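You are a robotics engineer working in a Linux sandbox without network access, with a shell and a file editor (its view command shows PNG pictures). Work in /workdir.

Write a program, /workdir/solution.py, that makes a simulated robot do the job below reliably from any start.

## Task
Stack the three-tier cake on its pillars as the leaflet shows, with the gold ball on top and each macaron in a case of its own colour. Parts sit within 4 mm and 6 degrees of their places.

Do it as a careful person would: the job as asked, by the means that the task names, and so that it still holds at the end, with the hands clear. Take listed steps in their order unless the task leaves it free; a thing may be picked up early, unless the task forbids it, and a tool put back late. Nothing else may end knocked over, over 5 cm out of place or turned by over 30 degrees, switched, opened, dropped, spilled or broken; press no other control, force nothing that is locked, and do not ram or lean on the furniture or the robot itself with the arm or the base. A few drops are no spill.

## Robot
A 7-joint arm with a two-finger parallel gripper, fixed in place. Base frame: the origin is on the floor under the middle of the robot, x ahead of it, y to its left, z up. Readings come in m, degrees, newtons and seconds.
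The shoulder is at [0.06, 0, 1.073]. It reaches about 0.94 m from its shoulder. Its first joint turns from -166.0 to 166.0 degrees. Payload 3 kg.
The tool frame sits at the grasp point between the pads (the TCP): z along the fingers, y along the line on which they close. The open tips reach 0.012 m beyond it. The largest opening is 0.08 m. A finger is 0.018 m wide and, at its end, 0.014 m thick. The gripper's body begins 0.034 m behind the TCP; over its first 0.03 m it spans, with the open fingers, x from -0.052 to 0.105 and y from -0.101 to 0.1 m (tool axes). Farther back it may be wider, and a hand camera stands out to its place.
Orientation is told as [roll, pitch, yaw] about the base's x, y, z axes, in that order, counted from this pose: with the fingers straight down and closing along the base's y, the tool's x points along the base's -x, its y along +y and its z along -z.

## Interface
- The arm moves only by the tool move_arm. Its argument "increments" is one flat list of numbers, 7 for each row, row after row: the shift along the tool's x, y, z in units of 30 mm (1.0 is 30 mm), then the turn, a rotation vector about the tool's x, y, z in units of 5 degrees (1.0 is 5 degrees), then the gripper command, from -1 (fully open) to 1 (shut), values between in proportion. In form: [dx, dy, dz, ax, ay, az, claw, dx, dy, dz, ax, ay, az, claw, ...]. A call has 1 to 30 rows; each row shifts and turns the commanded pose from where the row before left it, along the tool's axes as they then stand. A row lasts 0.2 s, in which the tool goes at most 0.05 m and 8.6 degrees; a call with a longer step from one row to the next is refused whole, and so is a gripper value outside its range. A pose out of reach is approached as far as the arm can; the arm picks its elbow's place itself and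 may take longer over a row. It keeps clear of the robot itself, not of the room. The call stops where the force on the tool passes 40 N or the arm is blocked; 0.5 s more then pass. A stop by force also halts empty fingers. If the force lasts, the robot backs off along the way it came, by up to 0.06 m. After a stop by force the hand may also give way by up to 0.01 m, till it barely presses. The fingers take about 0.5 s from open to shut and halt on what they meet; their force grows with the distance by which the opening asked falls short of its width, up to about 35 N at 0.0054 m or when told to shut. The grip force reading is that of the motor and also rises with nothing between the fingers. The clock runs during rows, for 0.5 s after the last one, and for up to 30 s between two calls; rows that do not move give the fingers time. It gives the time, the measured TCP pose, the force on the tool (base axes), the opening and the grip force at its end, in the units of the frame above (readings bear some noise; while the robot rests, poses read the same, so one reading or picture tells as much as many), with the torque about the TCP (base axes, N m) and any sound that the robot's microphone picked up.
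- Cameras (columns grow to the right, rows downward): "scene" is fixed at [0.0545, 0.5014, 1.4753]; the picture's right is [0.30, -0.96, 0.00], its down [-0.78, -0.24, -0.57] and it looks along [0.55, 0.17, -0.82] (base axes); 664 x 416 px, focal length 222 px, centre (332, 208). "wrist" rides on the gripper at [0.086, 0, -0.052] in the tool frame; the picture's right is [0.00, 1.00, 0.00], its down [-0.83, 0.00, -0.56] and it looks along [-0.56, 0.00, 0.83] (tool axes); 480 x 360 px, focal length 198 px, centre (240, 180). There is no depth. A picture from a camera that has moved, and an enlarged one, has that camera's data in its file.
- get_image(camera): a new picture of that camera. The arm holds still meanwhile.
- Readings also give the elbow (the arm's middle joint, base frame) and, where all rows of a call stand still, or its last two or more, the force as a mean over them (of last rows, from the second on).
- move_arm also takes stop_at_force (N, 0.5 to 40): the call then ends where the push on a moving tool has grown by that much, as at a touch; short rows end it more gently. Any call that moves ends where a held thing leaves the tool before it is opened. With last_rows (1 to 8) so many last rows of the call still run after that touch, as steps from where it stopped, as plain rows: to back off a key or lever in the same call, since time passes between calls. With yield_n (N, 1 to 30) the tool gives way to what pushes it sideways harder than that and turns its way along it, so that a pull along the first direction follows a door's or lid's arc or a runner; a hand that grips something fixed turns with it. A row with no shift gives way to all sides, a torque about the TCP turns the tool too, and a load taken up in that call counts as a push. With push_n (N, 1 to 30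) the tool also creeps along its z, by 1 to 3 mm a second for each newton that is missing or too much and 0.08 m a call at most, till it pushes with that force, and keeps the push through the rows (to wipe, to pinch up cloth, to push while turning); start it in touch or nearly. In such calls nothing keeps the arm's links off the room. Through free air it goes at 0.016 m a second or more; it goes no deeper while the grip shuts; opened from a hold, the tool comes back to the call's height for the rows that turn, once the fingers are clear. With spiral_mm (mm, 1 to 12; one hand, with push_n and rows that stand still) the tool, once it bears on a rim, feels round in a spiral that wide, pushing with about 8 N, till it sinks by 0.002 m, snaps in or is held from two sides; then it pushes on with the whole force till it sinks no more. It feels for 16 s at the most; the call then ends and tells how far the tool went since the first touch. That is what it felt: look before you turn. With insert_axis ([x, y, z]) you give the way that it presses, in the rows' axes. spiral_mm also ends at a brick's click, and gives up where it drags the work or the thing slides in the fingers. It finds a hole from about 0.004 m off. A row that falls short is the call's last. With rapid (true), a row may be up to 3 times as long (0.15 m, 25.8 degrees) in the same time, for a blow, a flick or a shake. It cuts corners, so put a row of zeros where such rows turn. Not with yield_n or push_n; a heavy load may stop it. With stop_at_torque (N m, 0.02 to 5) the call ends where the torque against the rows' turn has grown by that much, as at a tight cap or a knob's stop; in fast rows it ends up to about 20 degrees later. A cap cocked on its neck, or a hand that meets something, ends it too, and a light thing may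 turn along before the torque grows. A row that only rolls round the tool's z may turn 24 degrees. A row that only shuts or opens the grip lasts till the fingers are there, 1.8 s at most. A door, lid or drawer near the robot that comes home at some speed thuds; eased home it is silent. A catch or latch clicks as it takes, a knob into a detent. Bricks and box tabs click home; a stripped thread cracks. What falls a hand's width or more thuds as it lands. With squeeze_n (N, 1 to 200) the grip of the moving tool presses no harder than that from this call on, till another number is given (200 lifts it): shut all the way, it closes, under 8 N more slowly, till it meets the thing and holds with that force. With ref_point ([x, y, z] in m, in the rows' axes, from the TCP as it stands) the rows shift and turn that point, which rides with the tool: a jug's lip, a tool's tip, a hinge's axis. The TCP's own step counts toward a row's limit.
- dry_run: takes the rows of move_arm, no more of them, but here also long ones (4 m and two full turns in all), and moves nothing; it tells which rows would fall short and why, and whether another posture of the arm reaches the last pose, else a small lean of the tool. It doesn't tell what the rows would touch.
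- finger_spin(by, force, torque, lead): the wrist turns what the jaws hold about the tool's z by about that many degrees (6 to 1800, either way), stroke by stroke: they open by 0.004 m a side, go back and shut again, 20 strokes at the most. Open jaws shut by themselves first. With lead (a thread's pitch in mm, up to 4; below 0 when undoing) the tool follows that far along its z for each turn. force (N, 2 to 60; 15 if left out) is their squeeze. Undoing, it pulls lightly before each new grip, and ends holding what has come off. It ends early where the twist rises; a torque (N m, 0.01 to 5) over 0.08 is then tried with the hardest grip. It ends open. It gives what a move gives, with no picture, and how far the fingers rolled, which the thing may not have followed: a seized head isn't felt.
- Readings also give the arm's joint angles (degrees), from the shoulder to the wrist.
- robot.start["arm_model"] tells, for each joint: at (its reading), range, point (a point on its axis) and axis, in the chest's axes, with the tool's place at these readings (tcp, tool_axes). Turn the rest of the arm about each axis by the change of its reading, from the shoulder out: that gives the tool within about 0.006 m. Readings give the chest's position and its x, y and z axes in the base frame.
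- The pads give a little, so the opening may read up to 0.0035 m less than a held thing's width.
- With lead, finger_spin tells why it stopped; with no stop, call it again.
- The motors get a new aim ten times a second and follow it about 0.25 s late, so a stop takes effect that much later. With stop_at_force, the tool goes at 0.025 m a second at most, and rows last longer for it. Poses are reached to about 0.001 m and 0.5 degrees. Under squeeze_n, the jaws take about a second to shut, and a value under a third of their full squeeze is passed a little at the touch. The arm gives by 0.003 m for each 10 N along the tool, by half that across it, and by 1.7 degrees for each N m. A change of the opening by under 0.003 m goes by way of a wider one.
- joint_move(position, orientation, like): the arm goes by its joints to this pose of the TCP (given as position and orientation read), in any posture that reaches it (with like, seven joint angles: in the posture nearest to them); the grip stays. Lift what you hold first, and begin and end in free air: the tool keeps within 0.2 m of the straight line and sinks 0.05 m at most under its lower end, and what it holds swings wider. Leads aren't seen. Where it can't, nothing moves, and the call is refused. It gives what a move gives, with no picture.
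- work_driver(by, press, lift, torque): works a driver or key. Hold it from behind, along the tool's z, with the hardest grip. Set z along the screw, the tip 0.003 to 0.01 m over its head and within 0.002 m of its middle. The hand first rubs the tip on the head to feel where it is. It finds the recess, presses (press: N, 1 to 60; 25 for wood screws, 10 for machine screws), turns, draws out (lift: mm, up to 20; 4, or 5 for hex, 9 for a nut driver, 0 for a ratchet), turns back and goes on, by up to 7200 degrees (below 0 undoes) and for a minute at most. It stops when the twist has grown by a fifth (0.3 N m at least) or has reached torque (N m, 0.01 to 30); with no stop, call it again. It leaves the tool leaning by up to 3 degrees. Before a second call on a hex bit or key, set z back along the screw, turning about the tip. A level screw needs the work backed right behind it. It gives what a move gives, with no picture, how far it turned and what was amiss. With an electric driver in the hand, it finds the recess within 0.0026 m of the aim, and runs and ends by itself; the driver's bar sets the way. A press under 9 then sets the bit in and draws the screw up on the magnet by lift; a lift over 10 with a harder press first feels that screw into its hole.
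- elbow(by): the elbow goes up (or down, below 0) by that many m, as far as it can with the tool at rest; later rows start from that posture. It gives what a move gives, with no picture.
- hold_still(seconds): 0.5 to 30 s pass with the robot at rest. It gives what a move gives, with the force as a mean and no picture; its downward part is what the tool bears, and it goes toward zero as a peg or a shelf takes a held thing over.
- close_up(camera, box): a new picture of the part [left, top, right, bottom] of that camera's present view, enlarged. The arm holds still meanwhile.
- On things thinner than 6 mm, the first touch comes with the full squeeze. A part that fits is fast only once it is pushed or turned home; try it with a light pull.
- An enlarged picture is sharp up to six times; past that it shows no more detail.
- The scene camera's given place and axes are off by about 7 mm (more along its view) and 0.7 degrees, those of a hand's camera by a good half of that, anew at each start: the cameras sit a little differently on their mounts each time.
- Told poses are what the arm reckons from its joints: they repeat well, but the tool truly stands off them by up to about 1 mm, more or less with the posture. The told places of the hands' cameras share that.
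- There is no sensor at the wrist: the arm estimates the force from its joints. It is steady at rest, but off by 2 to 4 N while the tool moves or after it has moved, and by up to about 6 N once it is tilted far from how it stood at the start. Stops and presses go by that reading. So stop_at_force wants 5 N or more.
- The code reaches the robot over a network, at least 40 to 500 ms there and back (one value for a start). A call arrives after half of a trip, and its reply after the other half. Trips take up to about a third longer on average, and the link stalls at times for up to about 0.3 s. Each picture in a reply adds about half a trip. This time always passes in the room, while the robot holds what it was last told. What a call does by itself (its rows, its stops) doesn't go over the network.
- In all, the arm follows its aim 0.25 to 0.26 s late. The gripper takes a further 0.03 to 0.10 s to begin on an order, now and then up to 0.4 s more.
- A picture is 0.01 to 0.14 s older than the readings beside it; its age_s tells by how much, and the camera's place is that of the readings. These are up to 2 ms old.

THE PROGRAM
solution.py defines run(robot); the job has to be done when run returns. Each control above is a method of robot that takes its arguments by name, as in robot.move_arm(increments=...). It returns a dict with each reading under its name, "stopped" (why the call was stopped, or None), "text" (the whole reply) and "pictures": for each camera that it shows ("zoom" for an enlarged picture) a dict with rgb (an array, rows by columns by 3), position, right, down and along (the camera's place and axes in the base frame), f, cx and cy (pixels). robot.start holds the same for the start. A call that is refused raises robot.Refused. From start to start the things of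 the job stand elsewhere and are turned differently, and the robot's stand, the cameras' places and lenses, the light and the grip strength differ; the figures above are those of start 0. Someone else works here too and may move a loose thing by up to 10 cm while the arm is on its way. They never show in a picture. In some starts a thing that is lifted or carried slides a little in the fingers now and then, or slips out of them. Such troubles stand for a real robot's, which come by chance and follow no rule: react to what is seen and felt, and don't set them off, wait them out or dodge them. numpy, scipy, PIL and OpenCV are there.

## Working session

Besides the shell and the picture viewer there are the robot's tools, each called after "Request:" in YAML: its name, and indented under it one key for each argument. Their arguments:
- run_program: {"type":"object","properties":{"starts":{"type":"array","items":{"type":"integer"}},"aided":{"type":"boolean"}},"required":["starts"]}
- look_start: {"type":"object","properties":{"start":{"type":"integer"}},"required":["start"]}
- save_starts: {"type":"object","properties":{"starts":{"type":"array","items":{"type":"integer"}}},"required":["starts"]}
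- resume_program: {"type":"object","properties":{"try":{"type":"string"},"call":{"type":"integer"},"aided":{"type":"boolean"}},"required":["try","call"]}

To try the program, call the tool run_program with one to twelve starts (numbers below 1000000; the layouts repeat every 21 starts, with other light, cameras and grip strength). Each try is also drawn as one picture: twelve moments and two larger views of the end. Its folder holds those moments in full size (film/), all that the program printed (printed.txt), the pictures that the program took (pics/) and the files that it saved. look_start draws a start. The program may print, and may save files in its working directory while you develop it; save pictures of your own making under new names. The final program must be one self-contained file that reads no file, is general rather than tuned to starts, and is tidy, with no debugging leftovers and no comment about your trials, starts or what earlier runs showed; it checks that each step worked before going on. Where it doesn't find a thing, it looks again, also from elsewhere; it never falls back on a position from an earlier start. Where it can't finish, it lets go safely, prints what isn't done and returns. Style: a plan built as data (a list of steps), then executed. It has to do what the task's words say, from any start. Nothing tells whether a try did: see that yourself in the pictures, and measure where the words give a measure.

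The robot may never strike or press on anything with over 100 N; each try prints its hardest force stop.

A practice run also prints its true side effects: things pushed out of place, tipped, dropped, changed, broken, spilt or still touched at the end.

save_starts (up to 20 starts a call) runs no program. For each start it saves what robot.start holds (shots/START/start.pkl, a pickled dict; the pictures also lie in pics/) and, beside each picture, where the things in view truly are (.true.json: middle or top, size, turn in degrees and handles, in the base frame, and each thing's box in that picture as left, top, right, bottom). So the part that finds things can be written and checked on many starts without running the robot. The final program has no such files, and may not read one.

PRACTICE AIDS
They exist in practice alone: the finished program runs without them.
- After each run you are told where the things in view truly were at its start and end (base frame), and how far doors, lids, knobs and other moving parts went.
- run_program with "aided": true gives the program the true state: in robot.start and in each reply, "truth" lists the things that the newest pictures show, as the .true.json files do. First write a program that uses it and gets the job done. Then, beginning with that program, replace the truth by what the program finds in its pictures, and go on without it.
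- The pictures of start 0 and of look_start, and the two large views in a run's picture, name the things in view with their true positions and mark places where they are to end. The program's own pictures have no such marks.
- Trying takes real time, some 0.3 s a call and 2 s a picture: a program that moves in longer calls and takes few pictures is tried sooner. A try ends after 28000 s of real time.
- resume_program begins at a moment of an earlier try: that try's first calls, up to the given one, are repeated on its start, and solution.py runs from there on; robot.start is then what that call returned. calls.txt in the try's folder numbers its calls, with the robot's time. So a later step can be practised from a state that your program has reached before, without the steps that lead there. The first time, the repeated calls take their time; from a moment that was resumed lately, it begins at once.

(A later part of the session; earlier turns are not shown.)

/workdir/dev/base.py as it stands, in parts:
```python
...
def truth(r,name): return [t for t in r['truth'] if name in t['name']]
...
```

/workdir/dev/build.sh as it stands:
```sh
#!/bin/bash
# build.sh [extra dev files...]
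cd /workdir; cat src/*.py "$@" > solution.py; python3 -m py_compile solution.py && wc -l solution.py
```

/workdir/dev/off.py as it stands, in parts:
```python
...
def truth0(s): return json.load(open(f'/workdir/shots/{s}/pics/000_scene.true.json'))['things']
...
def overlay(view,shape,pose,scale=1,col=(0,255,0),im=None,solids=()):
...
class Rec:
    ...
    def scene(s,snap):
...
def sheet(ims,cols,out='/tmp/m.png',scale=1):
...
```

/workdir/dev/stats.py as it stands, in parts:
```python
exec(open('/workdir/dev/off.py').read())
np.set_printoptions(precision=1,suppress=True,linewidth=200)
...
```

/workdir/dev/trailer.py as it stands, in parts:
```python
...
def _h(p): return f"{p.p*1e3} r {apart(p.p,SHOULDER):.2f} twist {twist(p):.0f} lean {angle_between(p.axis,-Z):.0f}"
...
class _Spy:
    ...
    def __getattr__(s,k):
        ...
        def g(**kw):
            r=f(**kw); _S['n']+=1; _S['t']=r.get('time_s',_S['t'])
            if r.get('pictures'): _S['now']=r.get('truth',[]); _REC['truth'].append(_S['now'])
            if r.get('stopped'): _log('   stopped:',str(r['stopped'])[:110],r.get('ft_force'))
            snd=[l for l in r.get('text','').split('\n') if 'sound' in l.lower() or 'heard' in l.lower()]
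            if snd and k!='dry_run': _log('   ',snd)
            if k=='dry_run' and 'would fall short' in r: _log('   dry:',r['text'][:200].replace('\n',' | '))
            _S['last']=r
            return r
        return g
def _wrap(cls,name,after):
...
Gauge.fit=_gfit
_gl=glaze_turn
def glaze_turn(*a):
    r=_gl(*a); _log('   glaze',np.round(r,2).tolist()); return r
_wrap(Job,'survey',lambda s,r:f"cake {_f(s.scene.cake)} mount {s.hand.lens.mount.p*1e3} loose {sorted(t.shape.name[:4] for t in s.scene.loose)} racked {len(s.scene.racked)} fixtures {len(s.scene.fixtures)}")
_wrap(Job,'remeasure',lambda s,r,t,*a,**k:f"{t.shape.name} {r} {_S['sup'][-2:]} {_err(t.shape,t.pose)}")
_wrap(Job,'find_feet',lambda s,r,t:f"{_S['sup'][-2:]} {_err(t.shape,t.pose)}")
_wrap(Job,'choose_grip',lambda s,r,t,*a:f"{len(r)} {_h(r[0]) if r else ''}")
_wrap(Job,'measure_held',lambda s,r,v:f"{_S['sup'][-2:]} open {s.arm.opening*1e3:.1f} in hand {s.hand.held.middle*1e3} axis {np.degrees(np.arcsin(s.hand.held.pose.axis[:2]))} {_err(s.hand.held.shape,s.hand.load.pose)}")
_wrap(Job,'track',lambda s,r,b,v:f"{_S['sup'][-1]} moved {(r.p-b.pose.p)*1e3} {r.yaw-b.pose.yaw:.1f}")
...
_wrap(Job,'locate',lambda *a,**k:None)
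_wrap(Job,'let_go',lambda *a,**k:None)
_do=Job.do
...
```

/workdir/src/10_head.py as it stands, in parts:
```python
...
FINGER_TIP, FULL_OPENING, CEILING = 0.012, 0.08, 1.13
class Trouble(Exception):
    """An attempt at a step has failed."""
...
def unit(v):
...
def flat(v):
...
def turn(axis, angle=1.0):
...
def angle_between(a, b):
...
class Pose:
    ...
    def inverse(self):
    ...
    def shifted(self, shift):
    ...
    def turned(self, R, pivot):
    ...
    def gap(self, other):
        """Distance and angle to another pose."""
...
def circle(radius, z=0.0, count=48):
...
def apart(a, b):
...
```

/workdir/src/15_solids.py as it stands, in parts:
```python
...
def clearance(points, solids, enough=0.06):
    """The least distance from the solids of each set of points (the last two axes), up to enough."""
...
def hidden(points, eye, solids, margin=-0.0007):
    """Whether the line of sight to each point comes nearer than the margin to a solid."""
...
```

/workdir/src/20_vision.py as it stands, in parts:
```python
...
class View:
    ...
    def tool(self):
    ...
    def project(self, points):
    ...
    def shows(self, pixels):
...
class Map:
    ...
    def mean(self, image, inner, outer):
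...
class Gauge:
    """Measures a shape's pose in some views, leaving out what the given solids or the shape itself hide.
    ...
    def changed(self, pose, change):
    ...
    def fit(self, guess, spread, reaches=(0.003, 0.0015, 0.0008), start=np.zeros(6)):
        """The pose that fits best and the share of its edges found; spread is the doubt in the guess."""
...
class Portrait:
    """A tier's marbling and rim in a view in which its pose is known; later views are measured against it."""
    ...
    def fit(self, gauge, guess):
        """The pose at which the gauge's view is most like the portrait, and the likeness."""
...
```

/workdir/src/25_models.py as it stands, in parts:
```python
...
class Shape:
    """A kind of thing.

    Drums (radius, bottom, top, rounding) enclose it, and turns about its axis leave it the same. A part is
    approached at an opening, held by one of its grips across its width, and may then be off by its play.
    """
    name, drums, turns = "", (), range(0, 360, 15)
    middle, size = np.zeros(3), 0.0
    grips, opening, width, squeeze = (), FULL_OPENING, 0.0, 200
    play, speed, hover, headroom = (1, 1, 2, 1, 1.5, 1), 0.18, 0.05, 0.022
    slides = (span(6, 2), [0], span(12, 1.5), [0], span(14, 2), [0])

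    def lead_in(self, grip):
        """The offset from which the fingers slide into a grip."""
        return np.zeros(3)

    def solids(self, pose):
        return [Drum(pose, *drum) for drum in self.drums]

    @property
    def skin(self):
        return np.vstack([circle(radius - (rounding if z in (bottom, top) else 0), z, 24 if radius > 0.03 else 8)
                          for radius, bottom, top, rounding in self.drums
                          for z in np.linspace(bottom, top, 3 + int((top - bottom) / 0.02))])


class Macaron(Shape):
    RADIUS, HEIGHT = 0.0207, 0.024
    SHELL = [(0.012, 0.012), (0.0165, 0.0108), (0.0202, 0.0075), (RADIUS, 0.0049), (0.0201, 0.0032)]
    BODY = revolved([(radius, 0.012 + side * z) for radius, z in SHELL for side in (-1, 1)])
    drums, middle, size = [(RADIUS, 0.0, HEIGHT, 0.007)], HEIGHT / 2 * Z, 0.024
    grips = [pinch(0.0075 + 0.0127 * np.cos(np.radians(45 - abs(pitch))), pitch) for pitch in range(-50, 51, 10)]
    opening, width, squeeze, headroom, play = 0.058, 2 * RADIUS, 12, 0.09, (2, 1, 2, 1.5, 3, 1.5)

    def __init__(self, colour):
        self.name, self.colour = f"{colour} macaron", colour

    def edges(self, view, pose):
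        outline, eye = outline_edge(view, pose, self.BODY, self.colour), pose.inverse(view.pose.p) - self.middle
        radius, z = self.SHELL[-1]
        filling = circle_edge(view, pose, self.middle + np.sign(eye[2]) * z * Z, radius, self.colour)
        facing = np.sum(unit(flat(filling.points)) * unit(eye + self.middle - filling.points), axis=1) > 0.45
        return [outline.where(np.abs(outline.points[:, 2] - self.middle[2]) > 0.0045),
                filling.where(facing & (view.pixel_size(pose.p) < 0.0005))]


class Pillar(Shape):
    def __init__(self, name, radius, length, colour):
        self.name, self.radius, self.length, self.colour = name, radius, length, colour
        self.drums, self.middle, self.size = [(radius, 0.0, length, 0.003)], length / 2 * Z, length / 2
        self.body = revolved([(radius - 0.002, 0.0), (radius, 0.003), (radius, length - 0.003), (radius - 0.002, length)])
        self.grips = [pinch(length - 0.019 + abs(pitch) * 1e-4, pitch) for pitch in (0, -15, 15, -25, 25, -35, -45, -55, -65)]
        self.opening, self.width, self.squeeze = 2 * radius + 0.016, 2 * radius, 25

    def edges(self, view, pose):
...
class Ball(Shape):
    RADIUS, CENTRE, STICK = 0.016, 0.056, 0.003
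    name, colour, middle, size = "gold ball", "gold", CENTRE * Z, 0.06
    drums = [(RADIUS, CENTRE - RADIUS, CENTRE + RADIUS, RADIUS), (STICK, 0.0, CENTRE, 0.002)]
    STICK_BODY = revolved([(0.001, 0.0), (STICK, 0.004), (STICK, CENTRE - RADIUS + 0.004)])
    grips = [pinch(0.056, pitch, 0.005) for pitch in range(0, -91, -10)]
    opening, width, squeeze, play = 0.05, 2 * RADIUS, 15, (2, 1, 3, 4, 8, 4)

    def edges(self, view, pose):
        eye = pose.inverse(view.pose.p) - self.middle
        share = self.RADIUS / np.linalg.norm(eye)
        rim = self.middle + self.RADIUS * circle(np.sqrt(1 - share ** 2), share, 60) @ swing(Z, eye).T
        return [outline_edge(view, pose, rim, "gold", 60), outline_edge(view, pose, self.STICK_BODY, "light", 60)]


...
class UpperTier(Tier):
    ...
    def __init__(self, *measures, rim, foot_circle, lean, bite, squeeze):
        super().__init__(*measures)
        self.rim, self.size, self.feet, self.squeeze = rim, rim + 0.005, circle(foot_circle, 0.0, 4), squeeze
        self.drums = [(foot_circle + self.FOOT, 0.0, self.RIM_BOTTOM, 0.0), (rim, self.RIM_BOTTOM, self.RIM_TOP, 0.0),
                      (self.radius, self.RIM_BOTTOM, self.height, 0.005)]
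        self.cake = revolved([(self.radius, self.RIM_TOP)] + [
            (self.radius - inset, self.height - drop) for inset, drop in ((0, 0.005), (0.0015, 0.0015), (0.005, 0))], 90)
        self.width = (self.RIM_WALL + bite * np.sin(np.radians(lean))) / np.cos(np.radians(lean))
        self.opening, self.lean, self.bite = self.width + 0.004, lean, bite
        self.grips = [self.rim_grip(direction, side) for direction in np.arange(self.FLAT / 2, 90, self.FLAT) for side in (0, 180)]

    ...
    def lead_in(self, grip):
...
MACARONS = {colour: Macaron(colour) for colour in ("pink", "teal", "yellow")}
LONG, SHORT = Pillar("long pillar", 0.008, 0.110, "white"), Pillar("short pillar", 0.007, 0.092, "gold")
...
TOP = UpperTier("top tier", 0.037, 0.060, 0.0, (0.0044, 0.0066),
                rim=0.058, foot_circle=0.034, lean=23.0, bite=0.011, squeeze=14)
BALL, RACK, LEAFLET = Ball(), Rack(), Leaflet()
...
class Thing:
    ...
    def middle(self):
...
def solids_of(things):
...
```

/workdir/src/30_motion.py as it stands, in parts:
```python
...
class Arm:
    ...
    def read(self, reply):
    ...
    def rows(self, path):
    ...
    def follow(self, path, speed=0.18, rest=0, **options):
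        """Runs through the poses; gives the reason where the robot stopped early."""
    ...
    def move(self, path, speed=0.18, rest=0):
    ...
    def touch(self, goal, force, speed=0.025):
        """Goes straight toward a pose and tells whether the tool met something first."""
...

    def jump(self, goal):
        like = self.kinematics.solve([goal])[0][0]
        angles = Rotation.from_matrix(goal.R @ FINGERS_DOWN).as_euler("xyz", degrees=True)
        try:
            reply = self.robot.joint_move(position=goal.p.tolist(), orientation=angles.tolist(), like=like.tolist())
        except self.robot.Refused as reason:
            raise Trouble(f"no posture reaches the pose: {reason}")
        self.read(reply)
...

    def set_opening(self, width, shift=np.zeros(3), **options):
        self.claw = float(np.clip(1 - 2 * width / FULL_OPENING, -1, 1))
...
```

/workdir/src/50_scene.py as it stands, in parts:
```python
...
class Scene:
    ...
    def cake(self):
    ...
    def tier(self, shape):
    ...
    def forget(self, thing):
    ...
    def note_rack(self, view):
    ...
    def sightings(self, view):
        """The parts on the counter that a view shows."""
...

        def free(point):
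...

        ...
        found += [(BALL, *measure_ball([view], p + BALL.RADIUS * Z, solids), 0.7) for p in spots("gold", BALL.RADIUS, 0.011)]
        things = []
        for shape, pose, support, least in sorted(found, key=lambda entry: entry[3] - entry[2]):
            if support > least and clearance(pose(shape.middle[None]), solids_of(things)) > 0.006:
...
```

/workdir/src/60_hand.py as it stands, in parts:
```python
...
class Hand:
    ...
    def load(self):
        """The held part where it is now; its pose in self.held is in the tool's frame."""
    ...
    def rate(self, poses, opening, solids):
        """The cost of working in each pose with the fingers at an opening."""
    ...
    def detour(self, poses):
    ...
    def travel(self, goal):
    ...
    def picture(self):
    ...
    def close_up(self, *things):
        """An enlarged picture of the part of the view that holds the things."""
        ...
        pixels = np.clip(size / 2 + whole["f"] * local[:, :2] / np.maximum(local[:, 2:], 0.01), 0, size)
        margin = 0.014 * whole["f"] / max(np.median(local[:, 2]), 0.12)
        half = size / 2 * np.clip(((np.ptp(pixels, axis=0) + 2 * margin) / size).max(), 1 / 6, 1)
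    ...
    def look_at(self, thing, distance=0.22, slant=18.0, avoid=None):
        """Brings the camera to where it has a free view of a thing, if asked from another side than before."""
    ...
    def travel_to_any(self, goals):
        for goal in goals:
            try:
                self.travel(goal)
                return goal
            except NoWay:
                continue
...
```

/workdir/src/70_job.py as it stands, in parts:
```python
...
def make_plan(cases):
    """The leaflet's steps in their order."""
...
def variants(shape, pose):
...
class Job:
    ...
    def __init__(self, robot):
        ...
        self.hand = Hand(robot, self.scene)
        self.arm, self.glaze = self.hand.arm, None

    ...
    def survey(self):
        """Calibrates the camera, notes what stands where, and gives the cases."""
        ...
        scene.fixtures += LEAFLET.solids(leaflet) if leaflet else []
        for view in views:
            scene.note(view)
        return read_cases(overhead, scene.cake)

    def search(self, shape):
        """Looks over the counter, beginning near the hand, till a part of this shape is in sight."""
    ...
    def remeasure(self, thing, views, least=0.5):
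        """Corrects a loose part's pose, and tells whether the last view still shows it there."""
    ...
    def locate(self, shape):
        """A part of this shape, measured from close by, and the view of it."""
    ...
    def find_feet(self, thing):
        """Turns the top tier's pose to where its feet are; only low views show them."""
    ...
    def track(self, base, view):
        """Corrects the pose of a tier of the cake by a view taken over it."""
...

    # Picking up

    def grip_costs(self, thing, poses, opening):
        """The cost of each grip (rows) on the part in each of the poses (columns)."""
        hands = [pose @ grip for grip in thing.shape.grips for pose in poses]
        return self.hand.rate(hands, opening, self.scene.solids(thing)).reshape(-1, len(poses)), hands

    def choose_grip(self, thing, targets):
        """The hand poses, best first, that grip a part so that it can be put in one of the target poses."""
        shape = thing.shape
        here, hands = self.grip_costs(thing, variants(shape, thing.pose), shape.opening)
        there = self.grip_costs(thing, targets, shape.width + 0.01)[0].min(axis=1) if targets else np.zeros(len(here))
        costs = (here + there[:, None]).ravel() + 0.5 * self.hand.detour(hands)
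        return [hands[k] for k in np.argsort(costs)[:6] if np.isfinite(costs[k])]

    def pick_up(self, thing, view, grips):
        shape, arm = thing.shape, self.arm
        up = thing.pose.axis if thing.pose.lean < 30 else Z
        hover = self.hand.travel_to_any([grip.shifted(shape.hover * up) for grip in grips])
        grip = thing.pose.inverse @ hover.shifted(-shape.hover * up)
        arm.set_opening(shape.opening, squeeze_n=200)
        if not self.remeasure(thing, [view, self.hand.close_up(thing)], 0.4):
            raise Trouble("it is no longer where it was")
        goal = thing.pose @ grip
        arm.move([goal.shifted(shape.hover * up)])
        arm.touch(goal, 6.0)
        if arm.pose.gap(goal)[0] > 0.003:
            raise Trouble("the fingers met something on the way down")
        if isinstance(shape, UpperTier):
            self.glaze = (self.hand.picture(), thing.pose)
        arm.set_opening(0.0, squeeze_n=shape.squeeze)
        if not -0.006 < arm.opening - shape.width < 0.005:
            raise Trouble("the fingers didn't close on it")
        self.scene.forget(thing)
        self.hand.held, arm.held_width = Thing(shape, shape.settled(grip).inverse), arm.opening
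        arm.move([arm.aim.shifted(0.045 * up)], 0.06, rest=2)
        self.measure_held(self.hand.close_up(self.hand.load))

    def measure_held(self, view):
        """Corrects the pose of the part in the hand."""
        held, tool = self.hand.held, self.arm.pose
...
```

```bash
cd /workdir && python3 - <<'E'
p='src/70_job.py'; s=open(p).read()
a=s.index('    # Picking up')
s=s[:a]+'''    # Picking up

    def grip_costs(self, thing, poses, opening):
        """The cost of each grip (rows) on the part in each of the poses (columns)."""
        hands = [pose @ grip for grip in thing.shape.grips for pose in poses]
        return self.hand.rate(hands, opening, self.scene.solids(thing)).reshape(-1, len(poses)), hands

    def choose_grips(self, thing, targets):
        """The grips, best first, by which a part can be taken and put in one of the target poses."""
        shape = thing.shape
        here, hands = self.grip_costs(thing, variants(shape, thing.pose), shape.opening)
        there = self.grip_costs(thing, targets, shape.release)[0].min(axis=1)
        costs = (here + there[:, None]).ravel() + 0.5 * self.hand.detour(hands)
        return [thing.pose.inverse @ hands[k] for k in np.argsort(costs)[:6] if np.isfinite(costs[k])]

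    def reach_for(self, thing, view, grips):
        """Brings the open fingers round a part, looking once more on the way."""
        shape, arm = thing.shape, self.arm

        def above(grip, height):
            return (thing.pose @ grip.shifted(shape.lead_in(grip))).shifted(height * thing.way_out)

        grip = grips[self.hand.travel_to_any([above(grip, shape.hover) for grip in grips])]
        arm.set_opening(shape.opening, squeeze_n=200)
        if not self.remeasure(thing, [view, self.hand.close_up(thing)], 0.4):
            raise Trouble("it is no longer where it was")
        arm.move([above(grip, shape.hover)])
        arm.feel_to(above(grip, 0.0))
        if isinstance(shape, UpperTier):
            arm.move([above(grip, 0.0)], rest=2)
            view = self.hand.picture()
            if Gauge(shape, [view]).fit(thing.pose, (1, 1, 1, 1, 1, 1), (0.0015,))[1] < 0.4:
                raise Trouble("it is no longer where it was")
            self.portrait = Portrait(view, shape, thing.pose)
            arm.feel_to(thing.pose @ grip, 0.01)

    def pick_up(self, thing):
        """Shuts the fingers and lifts; a rim is first taken softly, so that the plate stays level."""
        shape, arm = thing.shape, self.arm
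        in_hand = Thing(shape, arm.pose.inverse @ thing.pose)
        if isinstance(shape, UpperTier):
            arm.set_opening(0.0, squeeze_n=7)
            arm.move([arm.aim.shifted(0.002 * Z)], 0.02, rest=1)
        arm.squeeze(shape.squeeze)
        if not -0.006 < arm.opening - shape.width < 0.005:
            raise Trouble("the fingers didn't close on it")
        self.scene.forget(thing)
        self.hand.held, arm.held_width, self.origin = in_hand, arm.opening, thing
        arm.move([arm.aim.shifted(0.012 * thing.way_out)], 0.03)
        arm.move([arm.aim.shifted(0.033 * thing.way_out)], 0.06, rest=2)
        self.measure_held()

    def measure_held(self):
        """Corrects the pose of the part in the hand."""
        held, view = self.hand.held, self.hand.close_up(self.hand.load)
        gauge, guess = Gauge(held.shape, [view], frame=view.tool.R, pivot=held.pose.inverse.p), self.hand.load.pose
        if isinstance(held.shape, UpperTier):
            pose, support = self.portrait.fit(gauge, guess)
        else:
            pose, support = gauge.fit(guess, held.shape.play)
            slid = gauge.changed(guess, gauge.search(guess, held.shape.slides, 0.001))
            other, other_support = gauge.fit(slid, held.shape.play)
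            pose, support = (other, other_support) if other_support > support + 0.05 else (pose, support)
        if support > 0.45:
            held.pose = self.arm.pose.inverse @ pose

    # Putting down

    def hover_over(self, targets, height):
        """Takes the held part over the handiest of some poses, and gives that pose."""
        held = self.hand.held
        hands = [target @ held.pose.inverse for target in targets]
        costs = self.hand.rate(hands, held.shape.release, self.scene.solids()) + 0.3 * self.hand.detour(hands)
        order = [k for k in np.argsort(costs)[:5] if np.isfinite(costs[k])]
        return targets[order[self.hand.travel_to_any([hands[k].shifted(height * Z) for k in order])]]

    def lower(self, target, depth):
        """Lowers the held part till it is in the target pose or meets something, and tells whether it is there."""
        arm, shape, goal = self.arm, self.hand.held.shape, target @ self.hand.held.pose.inverse
        arm.move([goal.shifted(max(arm.aim.p[2] - goal.p[2], depth + 0.008) * Z)], 0.06)
        if arm.touch(goal.shifted((depth + 0.004) * Z), 7.0):
            return False
        if depth < 0.02:
            arm.touch(goal.shifted(-0.002 * Z), 7.0, 0.01)
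            return arm.pose.p[2] - goal.p[2] < max(0.003, 0.3 * depth)
        arm.touch(goal.shifted((depth - 0.014) * Z), 7.0, 0.012)
        if arm.pose.p[2] - goal.p[2] > depth - 0.009:
            return False
        arm.set_opening(0.0, squeeze_n=4)
        arm.touch(goal, 7.0)
        return True

    def let_go(self):
        """Opens the fingers round the held part, draws them off, and gives the part."""
        arm, thing = self.arm, self.hand.load
        shape, grip = thing.shape, self.hand.held.pose.inverse
        self.hand.held, arm.held_width = None, 0.0
        outward = unit(flat(arm.aim.p - thing.pose.p)) * isinstance(shape, UpperTier)
        if outward.any():
            arm.squeeze(3)
            lean = np.degrees(np.arcsin(-arm.aim.axis @ outward))
            arm.move([arm.aim.turned(turn(np.cross(Z, outward), shape.lean - lean), arm.aim(0.004 * Z))], 0.03)
        arm.set_opening(shape.release, 0.0015 * outward)
        arm.move([arm.aim.shifted(thing.pose.R @ shape.lead_in(grip) + 0.001 * Z)], 0.02)
        arm.move([arm.aim.shifted(0.012 * Z)], 0.04)
        arm.move([arm.aim.shifted(min(shape.hover, CEILING - arm.aim.p[2]) * Z)], 0.1)
        arm.set_opening(FULL_OPENING)
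        return thing

    def place(self, step):
        """Puts the held part into its seat, feeling round for it if it meets an edge."""
        base, height = self.scene.tier(step.base), step.depth + step.shape.headroom
        seat = base.pose.inverse @ self.hover_over(variants(step.shape, base.pose @ step.seat), height)
        for nudge in np.vstack([np.zeros((2, 3)), circle(0.002, 0.0, 6)]):
            self.measure_held()
            target = (self.track(base, self.hand.close_up(base)) @ seat).shifted(nudge)
            if self.lower(target, step.depth):
                return self.let_go()
            self.arm.move([self.arm.aim.shifted(0.005 * Z), (target @ self.hand.held.pose.inverse).shifted(height * Z)], 0.06, rest=2)
        raise Trouble("it doesn't go into its seat")

    def check(self, step, thing):
        """Looks from up to three sides whether a part that was let go sits in its seat."""
        shape, seat = step.shape, self.scene.tier(step.base).pose @ step.seat
        self.scene.built.append(thing)
        views = [self.hand.close_up(thing)]
        for _ in range(2):
            self.hand.look_at(thing, 0.14 + shape.size, 45.0, views[-1].pose.p)
            views.append(self.hand.close_up(thing))
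            pose, support = Gauge(shape, views, self.scene.solids(thing)).fit(thing.pose, (3, 3, 3, 3, 3, 2))
            if support > 0.4:
                thing.pose = pose
                if np.abs(seat.inverse(thing.middle) - shape.middle).max() < 0.0035 and pose.lean < 5:
                    return
        self.scene.forget(thing)
        self.scene.loose.append(thing)
        raise Trouble("it doesn't sit right")

    def fetch(self, step):
        thing, view = self.locate(step.shape)
        if step.shape is TOP:
            self.find_feet(thing)
        grips = self.choose_grips(thing, variants(step.shape, self.scene.tier(step.base).pose @ step.seat))
        self.reach_for(thing, view, grips)
        self.pick_up(thing)

    def do(self, step):
        if not self.hand.held:
            self.fetch(step)
        self.check(step, self.place(step))

    def recover(self, trouble):
        if isinstance(trouble, Slipped):
            self.hand.held, self.arm.held_width = None, 0.0
        if not self.hand.held:
            self.arm.set_opening(self.arm.opening + 0.004)
            self.arm.follow([self.arm.aim.shifted(min(0.06, CEILING - self.arm.aim.p[2]) * Z)], 0.06)
            self.arm.set_opening(FULL_OPENING)


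def run(robot):
    job = Job(robot)
    plan = make_plan(job.survey())
    for step in plan:
        for _ in range(3):
            try:
                job.do(step)
                break
            except Trouble as reason:
                print(f"{step.label}: {reason}")
                job.recover(reason)
        else:
            if job.hand.held or step.shape not in MACARONS.values():
                return
'''
s=s.replace("self.arm, self.glaze = self.hand.arm, None","self.arm, self.portrait, self.origin = self.hand.arm, None, None")
s=s.replace('''        for view in views:
            scene.note(view)
''','''        for note, view in itertools.product((scene.note_rack, scene.note), views):
            note(view)
''')
open(p,'w').write(s)

p='src/60_hand.py'; s=open(p).read()
s=s.replace('''        for goal in goals:
            try:
                self.travel(goal)
                return goal
''','''        """Goes to the first of the poses to which there is a way, and gives its number."""
        for number, goal in enumerate(goals):
            try:
                self.travel(goal)
                return number
''')
s=s.replace("max(np.median(local[:, 2]), 0.12)","max(np.median(local[:, 2]), 0.08)")
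open(p,'w').write(s)

p='src/30_motion.py'; s=open(p).read()
a=s.index('    def jump(self'); b=s.index('    def set_opening')
s=s[:a]+'''    def feel_to(self, goal, speed=0.025):
        """Goes gently to a pose that should be free."""
        self.touch(goal, 7.0, speed)
        if self.pose.gap(goal)[0] > 0.003:
            raise Trouble("the fingers met something on the way")

'''+s[b:]
s+='''
    def squeeze(self, force):
        """Shuts the fingers with at most that force and gives it time to build up."""
        self.set_opening(0.0, squeeze_n=force)
        self.read(self.robot.move_arm(increments=self.rows([self.aim] * 4)))
'''
open(p,'w').write(s)

p='src/25_models.py'; s=open(p).read()
s=s.replace('''    approached at an opening, held by one of its grips across its width, and may then be off by its play.
''','''    approached at an opening, held by one of its grips across its width, may then be off by its play,
    and is released at another opening.
''')
s=s.replace('''    grips, opening, width, squeeze = (), FULL_OPENING, 0.0, 200
''','''    grips, opening, width, release, squeeze = (), FULL_OPENING, 0.0, FULL_OPENING, 200
''')
s=s.replace('''    opening, width, squeeze, headroom, play = 0.058, 2 * RADIUS, 12, 0.09, (2, 1, 2, 1.5, 3, 1.5)
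''','''    opening, width, release, squeeze = 0.058, 2 * RADIUS, 0.051, 12
    headroom, play = 0.09, (2, 1, 2, 1.5, 3, 1.5)
''')
s=s.replace('''        self.opening, self.width, self.squeeze = 2 * radius + 0.016, 2 * radius, 25
''','''        self.opening, self.width, self.release, self.squeeze = 2 * radius + 0.016, 2 * radius, 2 * radius + 0.01, 25
''')
s=s.replace("    opening, width, squeeze, play = 0.05, 2 * RADIUS, 15, (2, 1, 3, 4, 8, 4)","    opening, width, release, squeeze, play = 0.05, 2 * RADIUS, 0.044, 15, (2, 1, 3, 4, 8, 4)")
s=s.replace("        self.opening, self.lean, self.bite = self.width + 0.004, lean, bite\n","        self.opening = self.release = self.width + 0.004\n        self.lean, self.bite = lean, bite\n")
s=s.replace('''    @property
    def solids(self):
        return self.shape.solids(self.pose)
''','''    @property
    def solids(self):
        return self.shape.solids(self.pose)

    @property
    def way_out(self):
        """The direction in which it is lifted: along its axis where it stands in a hole."""
        return self.pose.axis if self.shape in (LONG, SHORT, BALL) and self.pose.lean < 20 else Z
''')
open(p,'w').write(s)

p='src/50_scene.py'; s=open(p).read()
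a=s.index('        things = []\n        for shape, pose, support')
s=s[:a]+'''        return [Thing(shape, pose) for shape, pose, support, least in sorted(found, key=lambda entry: entry[3] - entry[2])
                if support > least]

    def gone(self, thing, view):
        """Whether a view shows a thing's place plainly, but not the thing."""
        points, solids = thing.pose(thing.shape.skin), self.solids(thing)
        in_plain_view = (angle_between(view.pose.p - thing.middle, Z) < 40 and view.shows(view.project(points)).all()
                         and hidden(points, view.pose.p, solids).mean() < 0.3)
        return in_plain_view and Gauge(thing.shape, [view], solids).fit(thing.pose, (2, 2, 2, 2, 2, 2))[1] < 0.4

    def note(self, view):
        """Brings the loose things and the rack up to date with a view; where two would overlap, the larger or newer counts."""
        self.note_rack(view)
        things = self.sightings(view) + [thing for thing in self.loose if not self.gone(thing, view)]
        self.loose = []
        for thing in sorted(things, key=lambda thing: not isinstance(thing.shape, Tier)):
            if clearance(thing.middle[None], solids_of(self.racked[:1] + self.loose)) > 0.006:
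                self.loose.append(thing)
'''
open(p,'w').write(s)

p='dev/trailer.py'; s=open(p).read()
a=s.index('_gl=glaze_turn'); b=s.index("_wrap(Job,'survey'")
s=s[:a]+'''_pf=Portrait.fit
def _pfit(self,*a):
    r=_pf(self,*a); _S['sup'].append(round(r[1],2)); return r
Portrait.fit=_pfit
'''+s[b:]
s=s.replace("""_wrap(Job,'choose_grip',lambda s,r,t,*a:f"{len(r)} {_h(r[0]) if r else ''}")""","""_wrap(Job,'choose_grips',lambda s,r,t,*a:f"{len(r)} {_h(t.pose@r[0]) if r else ''}")
_wrap(Job,'reach_for',lambda s,r,t,*a:f"{_S['sup'][-1]} F {s.arm.force}" if isinstance(t.shape,Tier) else None)""")
s=s.replace("""_wrap(Job,'measure_held',lambda s,r,v:f"{_S['sup'][-2:]} open {s.arm.opening*1e3:.1f}""","""_wrap(Job,'measure_held',lambda s,r:f"{_S['sup'][-2:]} open {s.arm.opening*1e3:.1f} g{_S.get('g')}""")
s=s.replace("            _S['last']=r\n","            _S['last']=r; _S['g']=r.get('grip_force',_S.get('g'))\n")
s=s.replace("_wrap(Job,'let_go',lambda *a,**k:None)","""_wrap(Job,'let_go',lambda s,r:' '.join(f"{t['centre']} t{t['tilt']}" for t in _S['last'].get('truth',[]) if t['name']==r.shape.name.replace('gold ','chocolate ') and np.linalg.norm(t['centre']-r.middle)<.03))""")
open(p,'w').write(s)
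E
cat > /tmp/t7.py <<'E'
exec(open('/workdir/dev/off.py').read())
for s in range(10):
    r=Rec(f'runs/012_start{s}'); it=r.items[[i['name'] for i in r.items].index('survey')]; sn=it['after']; sc=r.scene(sn); sc.loose=[]; sc.racked=[]
    V=[r.view(n,sn,.08) for n in range(sn['pic']-4,sn['pic']+1)]; t=time.time()
    for note,v in itertools.product((sc.note_rack,sc.note),V): note(v)
    print(s,len(sc.racked),sorted(t.shape.name[:4] for t in sc.loose),round(time.time()-t,1))
E
python3 /tmp/t7.py
```

```text
0 9 ['gold', 'midd', 'pink', 'pink', 'teal', 'teal', 'top ', 'yell', 'yell'] 15.6
1 9 ['gold', 'midd', 'pink', 'pink', 'teal', 'teal', 'top ', 'yell', 'yell'] 19.7
2 9 ['gold', 'midd', 'pink', 'pink', 'teal', 'teal', 'top ', 'yell', 'yell'] 16.5
3 9 ['gold', 'midd', 'pink', 'pink', 'pink', 'teal', 'teal', 'teal', 'top ', 'yell', 'yell'] 19.0
4 9 ['gold', 'midd', 'pink', 'pink', 'teal', 'teal', 'teal', 'top ', 'yell', 'yell'] 24.8
5 9 ['gold', 'midd', 'pink', 'pink', 'teal', 'teal', 'top ', 'yell', 'yell'] 17.8
6 9 ['gold', 'midd', 'pink', 'pink', 'teal', 'teal', 'top ', 'yell', 'yell'] 21.9
7 9 ['gold', 'midd', 'pink', 'pink', 'teal', 'teal', 'top ', 'yell', 'yell'] 18.6
8 9 ['gold', 'midd', 'pink', 'pink', 'teal', 'teal', 'top ', 'yell', 'yell'] 15.5
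9 9 ['gold', 'midd', 'pink', 'pink', 'teal', 'teal', 'teal', 'teal', 'top ', 'yell', 'yell'] 17.6
```

```bash
cd /workdir && cat > /tmp/t7.py <<'E'
exec(open('/workdir/dev/off.py').read())
ims=[]
for s in (3,4,9):
    r=Rec(f'runs/012_start{s}'); it=r.items[[i['name'] for i in r.items].index('survey')]; sn=it['after']; sc=r.scene(sn); sc.loose=[]; sc.racked=[]
    V=[r.view(n,sn,.08) for n in range(sn['pic']-4,sn['pic']+1)]; t=time.time()
    for v in V: sc.note_rack(v)
    T=[t for k in range(3) for t in r.truth[k]]+truth0(s)
    for v in V:
        for th in sc.sightings(v):
            if isinstance(th.shape,Macaron) and min([np.linalg.norm(th.middle-t['centre']) for t in T if t['name']==th.shape.name]+[9])>.012:
                print(s,th.shape.name,th.middle,apart(th.middle,sc.cake.p),Gauge(th.shape,[v]).fit(th.pose,(1,1,1,1,1,1))[1])
                im=overlay(v,th.shape,th.pose,scale=3); c=np.int32(v.project(th.middle)*3)
                ims.append(cv2.copyMakeBorder(im,150,150,150,150,0)[c[1]:c[1]+300,c[0]:c[0]+300].copy())
sheet(ims[:18],6)
E
python3 /tmp/t7.py; dev/build.sh dev/trailer.py
```

```text
3 pink macaron [0.0957 0.9473 0.7509] 0.7369478806898311 0.7794117647058824
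3 yellow macaron [0.7911 0.3824 0.7512] 0.29297168657700606 0.45714285714285713
3 yellow macaron [0.3179 0.5939 0.7517] 0.31972297195433286 0.42528735632183906
3 yellow macaron [0.3321 0.5421 0.7515] 0.2698196360509364 0.3707865168539326
3 pink macaron [ 0.863  -0.0098  0.7536] 0.4974455139104536 1.0
3 yellow macaron [0.3115 0.5507 0.751 ] 0.2897568228332283 0.4444444444444444
3 pink macaron [ 0.8634 -0.0105  0.7536] 0.49820415610465085 1.0
3 pink macaron [ 0.863  -0.0107  0.755 ] 0.498002510710762 1.0
3 teal macaron [ 0.9561 -0.2826  0.7524] 0.7646161631840253 0.8125
4 yellow macaron [0.2356 0.6677 0.7522] 0.32967654312424044 0.35714285714285715
4 pink macaron [0.9043 0.1961 0.7549] 0.515020213440432 1.0
4 yellow macaron [0.2197 0.6819 0.7526] 0.35060255691356673 0.5625
4 pink macaron [0.9061 0.1969 0.754 ] 0.5164143803420141 1.0
4 yellow macaron [0.6276 0.1479 0.7525] 0.321390376988873 0.3522727272727273
4 pink macaron [0.9074 0.1963 0.7556] 0.517785674183978 1.0
4 teal macaron [ 0.9726 -0.0426  0.7532] 0.7002115023218454 0.6909090909090909
4 yellow macaron [0.6204 0.1584 0.7524] 0.30865181204287995 0.39080459770114945
9 yellow macaron [0.144  0.8263 0.7532] 0.3642760523389928 0.39285714285714285
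9 pink macaron [0.4846 0.246  0.7541] 0.3086396104162905 0.5625
9 yellow macaron [0.1203 0.8445 0.7534] 0.3920602896430946 0.3384615384615385
9 yellow macaron [0.6033 0.2547 0.7535] 0.37763827316407295 0.3333333333333333
9 pink macaron [0.4909 0.2432 0.7545] 0.31439413856755877 0.4523809523809524
9 yellow macaron [0.1283 0.8509 0.7529] 0.39337443985371673 0.3333333333333333
9 teal macaron [ 0.7748 -0.0211  0.7539] 0.6960389177911479 0.7049180327868853
9 pink macaron [0.4898 0.2426 0.7544] 0.31429873463726177 0.46511627906976744
9 teal macaron [ 0.8643 -0.1984  0.754 ] 0.8904649147892988 0.8076923076923077
9 pink macaron [0.4822 0.2484 0.7545] 0.30536975142417133 0.4431818181818182
1722 solution.py
```

View /tmp/m.png

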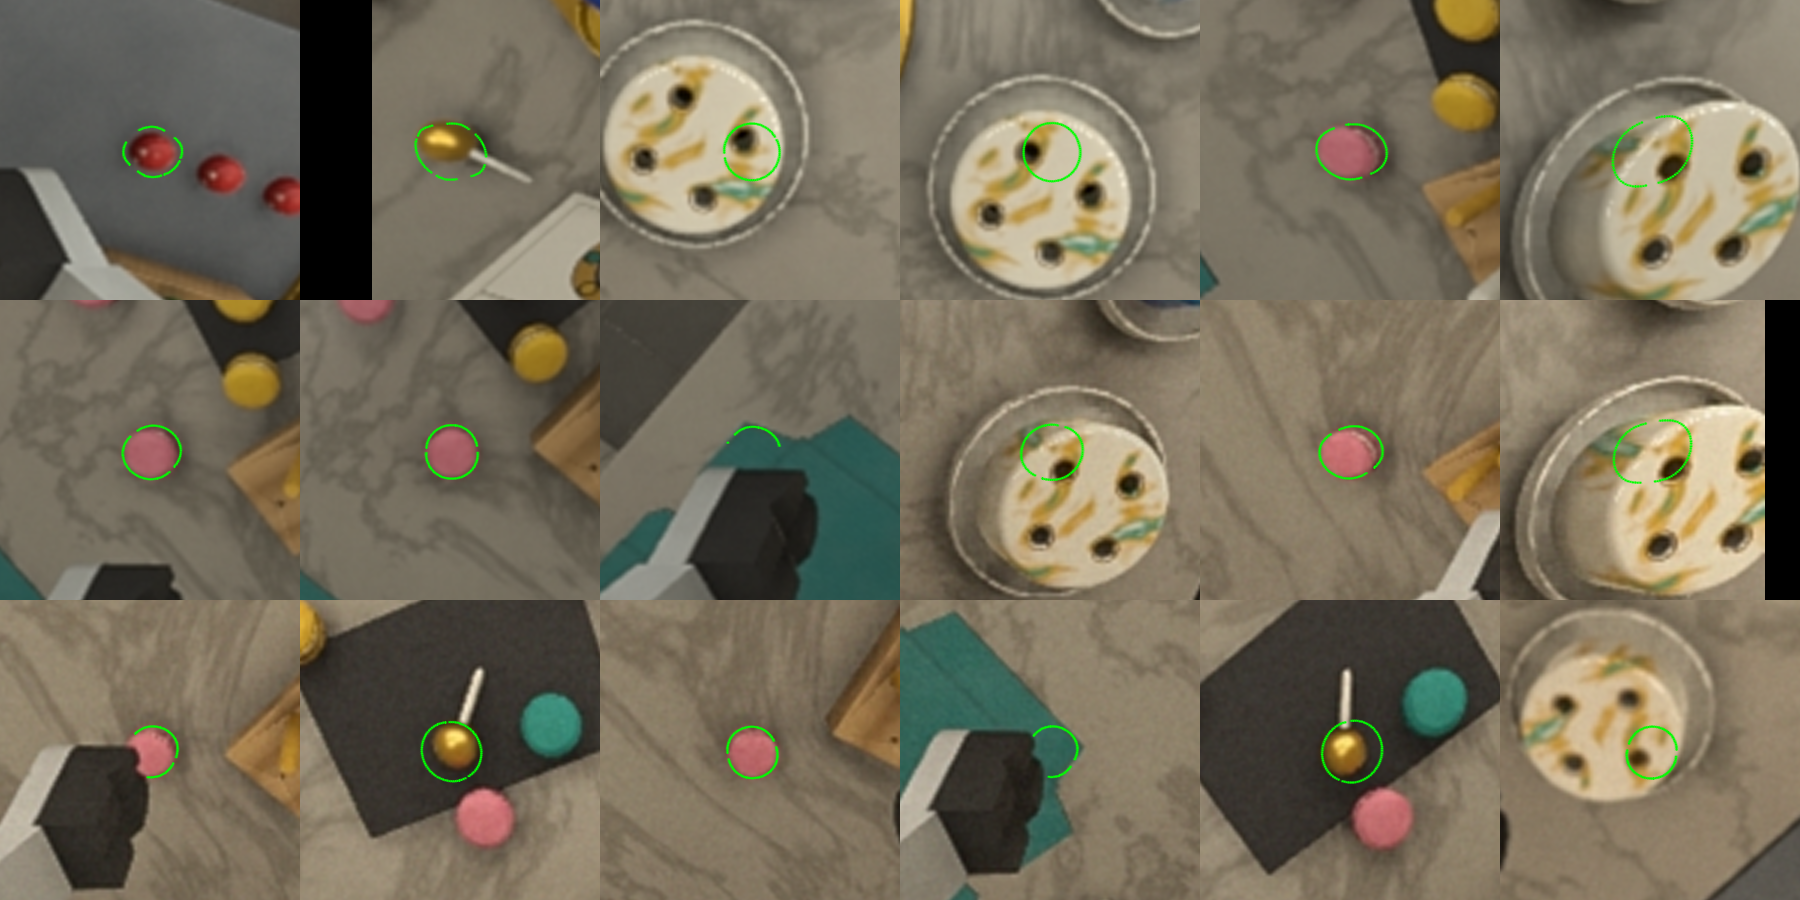

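```bash
cd /workdir && python3 - <<'E'
p='src/50_scene.py'; s=open(p).read()
s=s.replace('''                if support > least]
''','''                if support > least and view.shows(view.project(pose(shape.skin))).mean() > 0.85]
''')
open(p,'w').write(s)
E
dev/build.sh dev/trailer.py
```

```text
1722 solution.py
```

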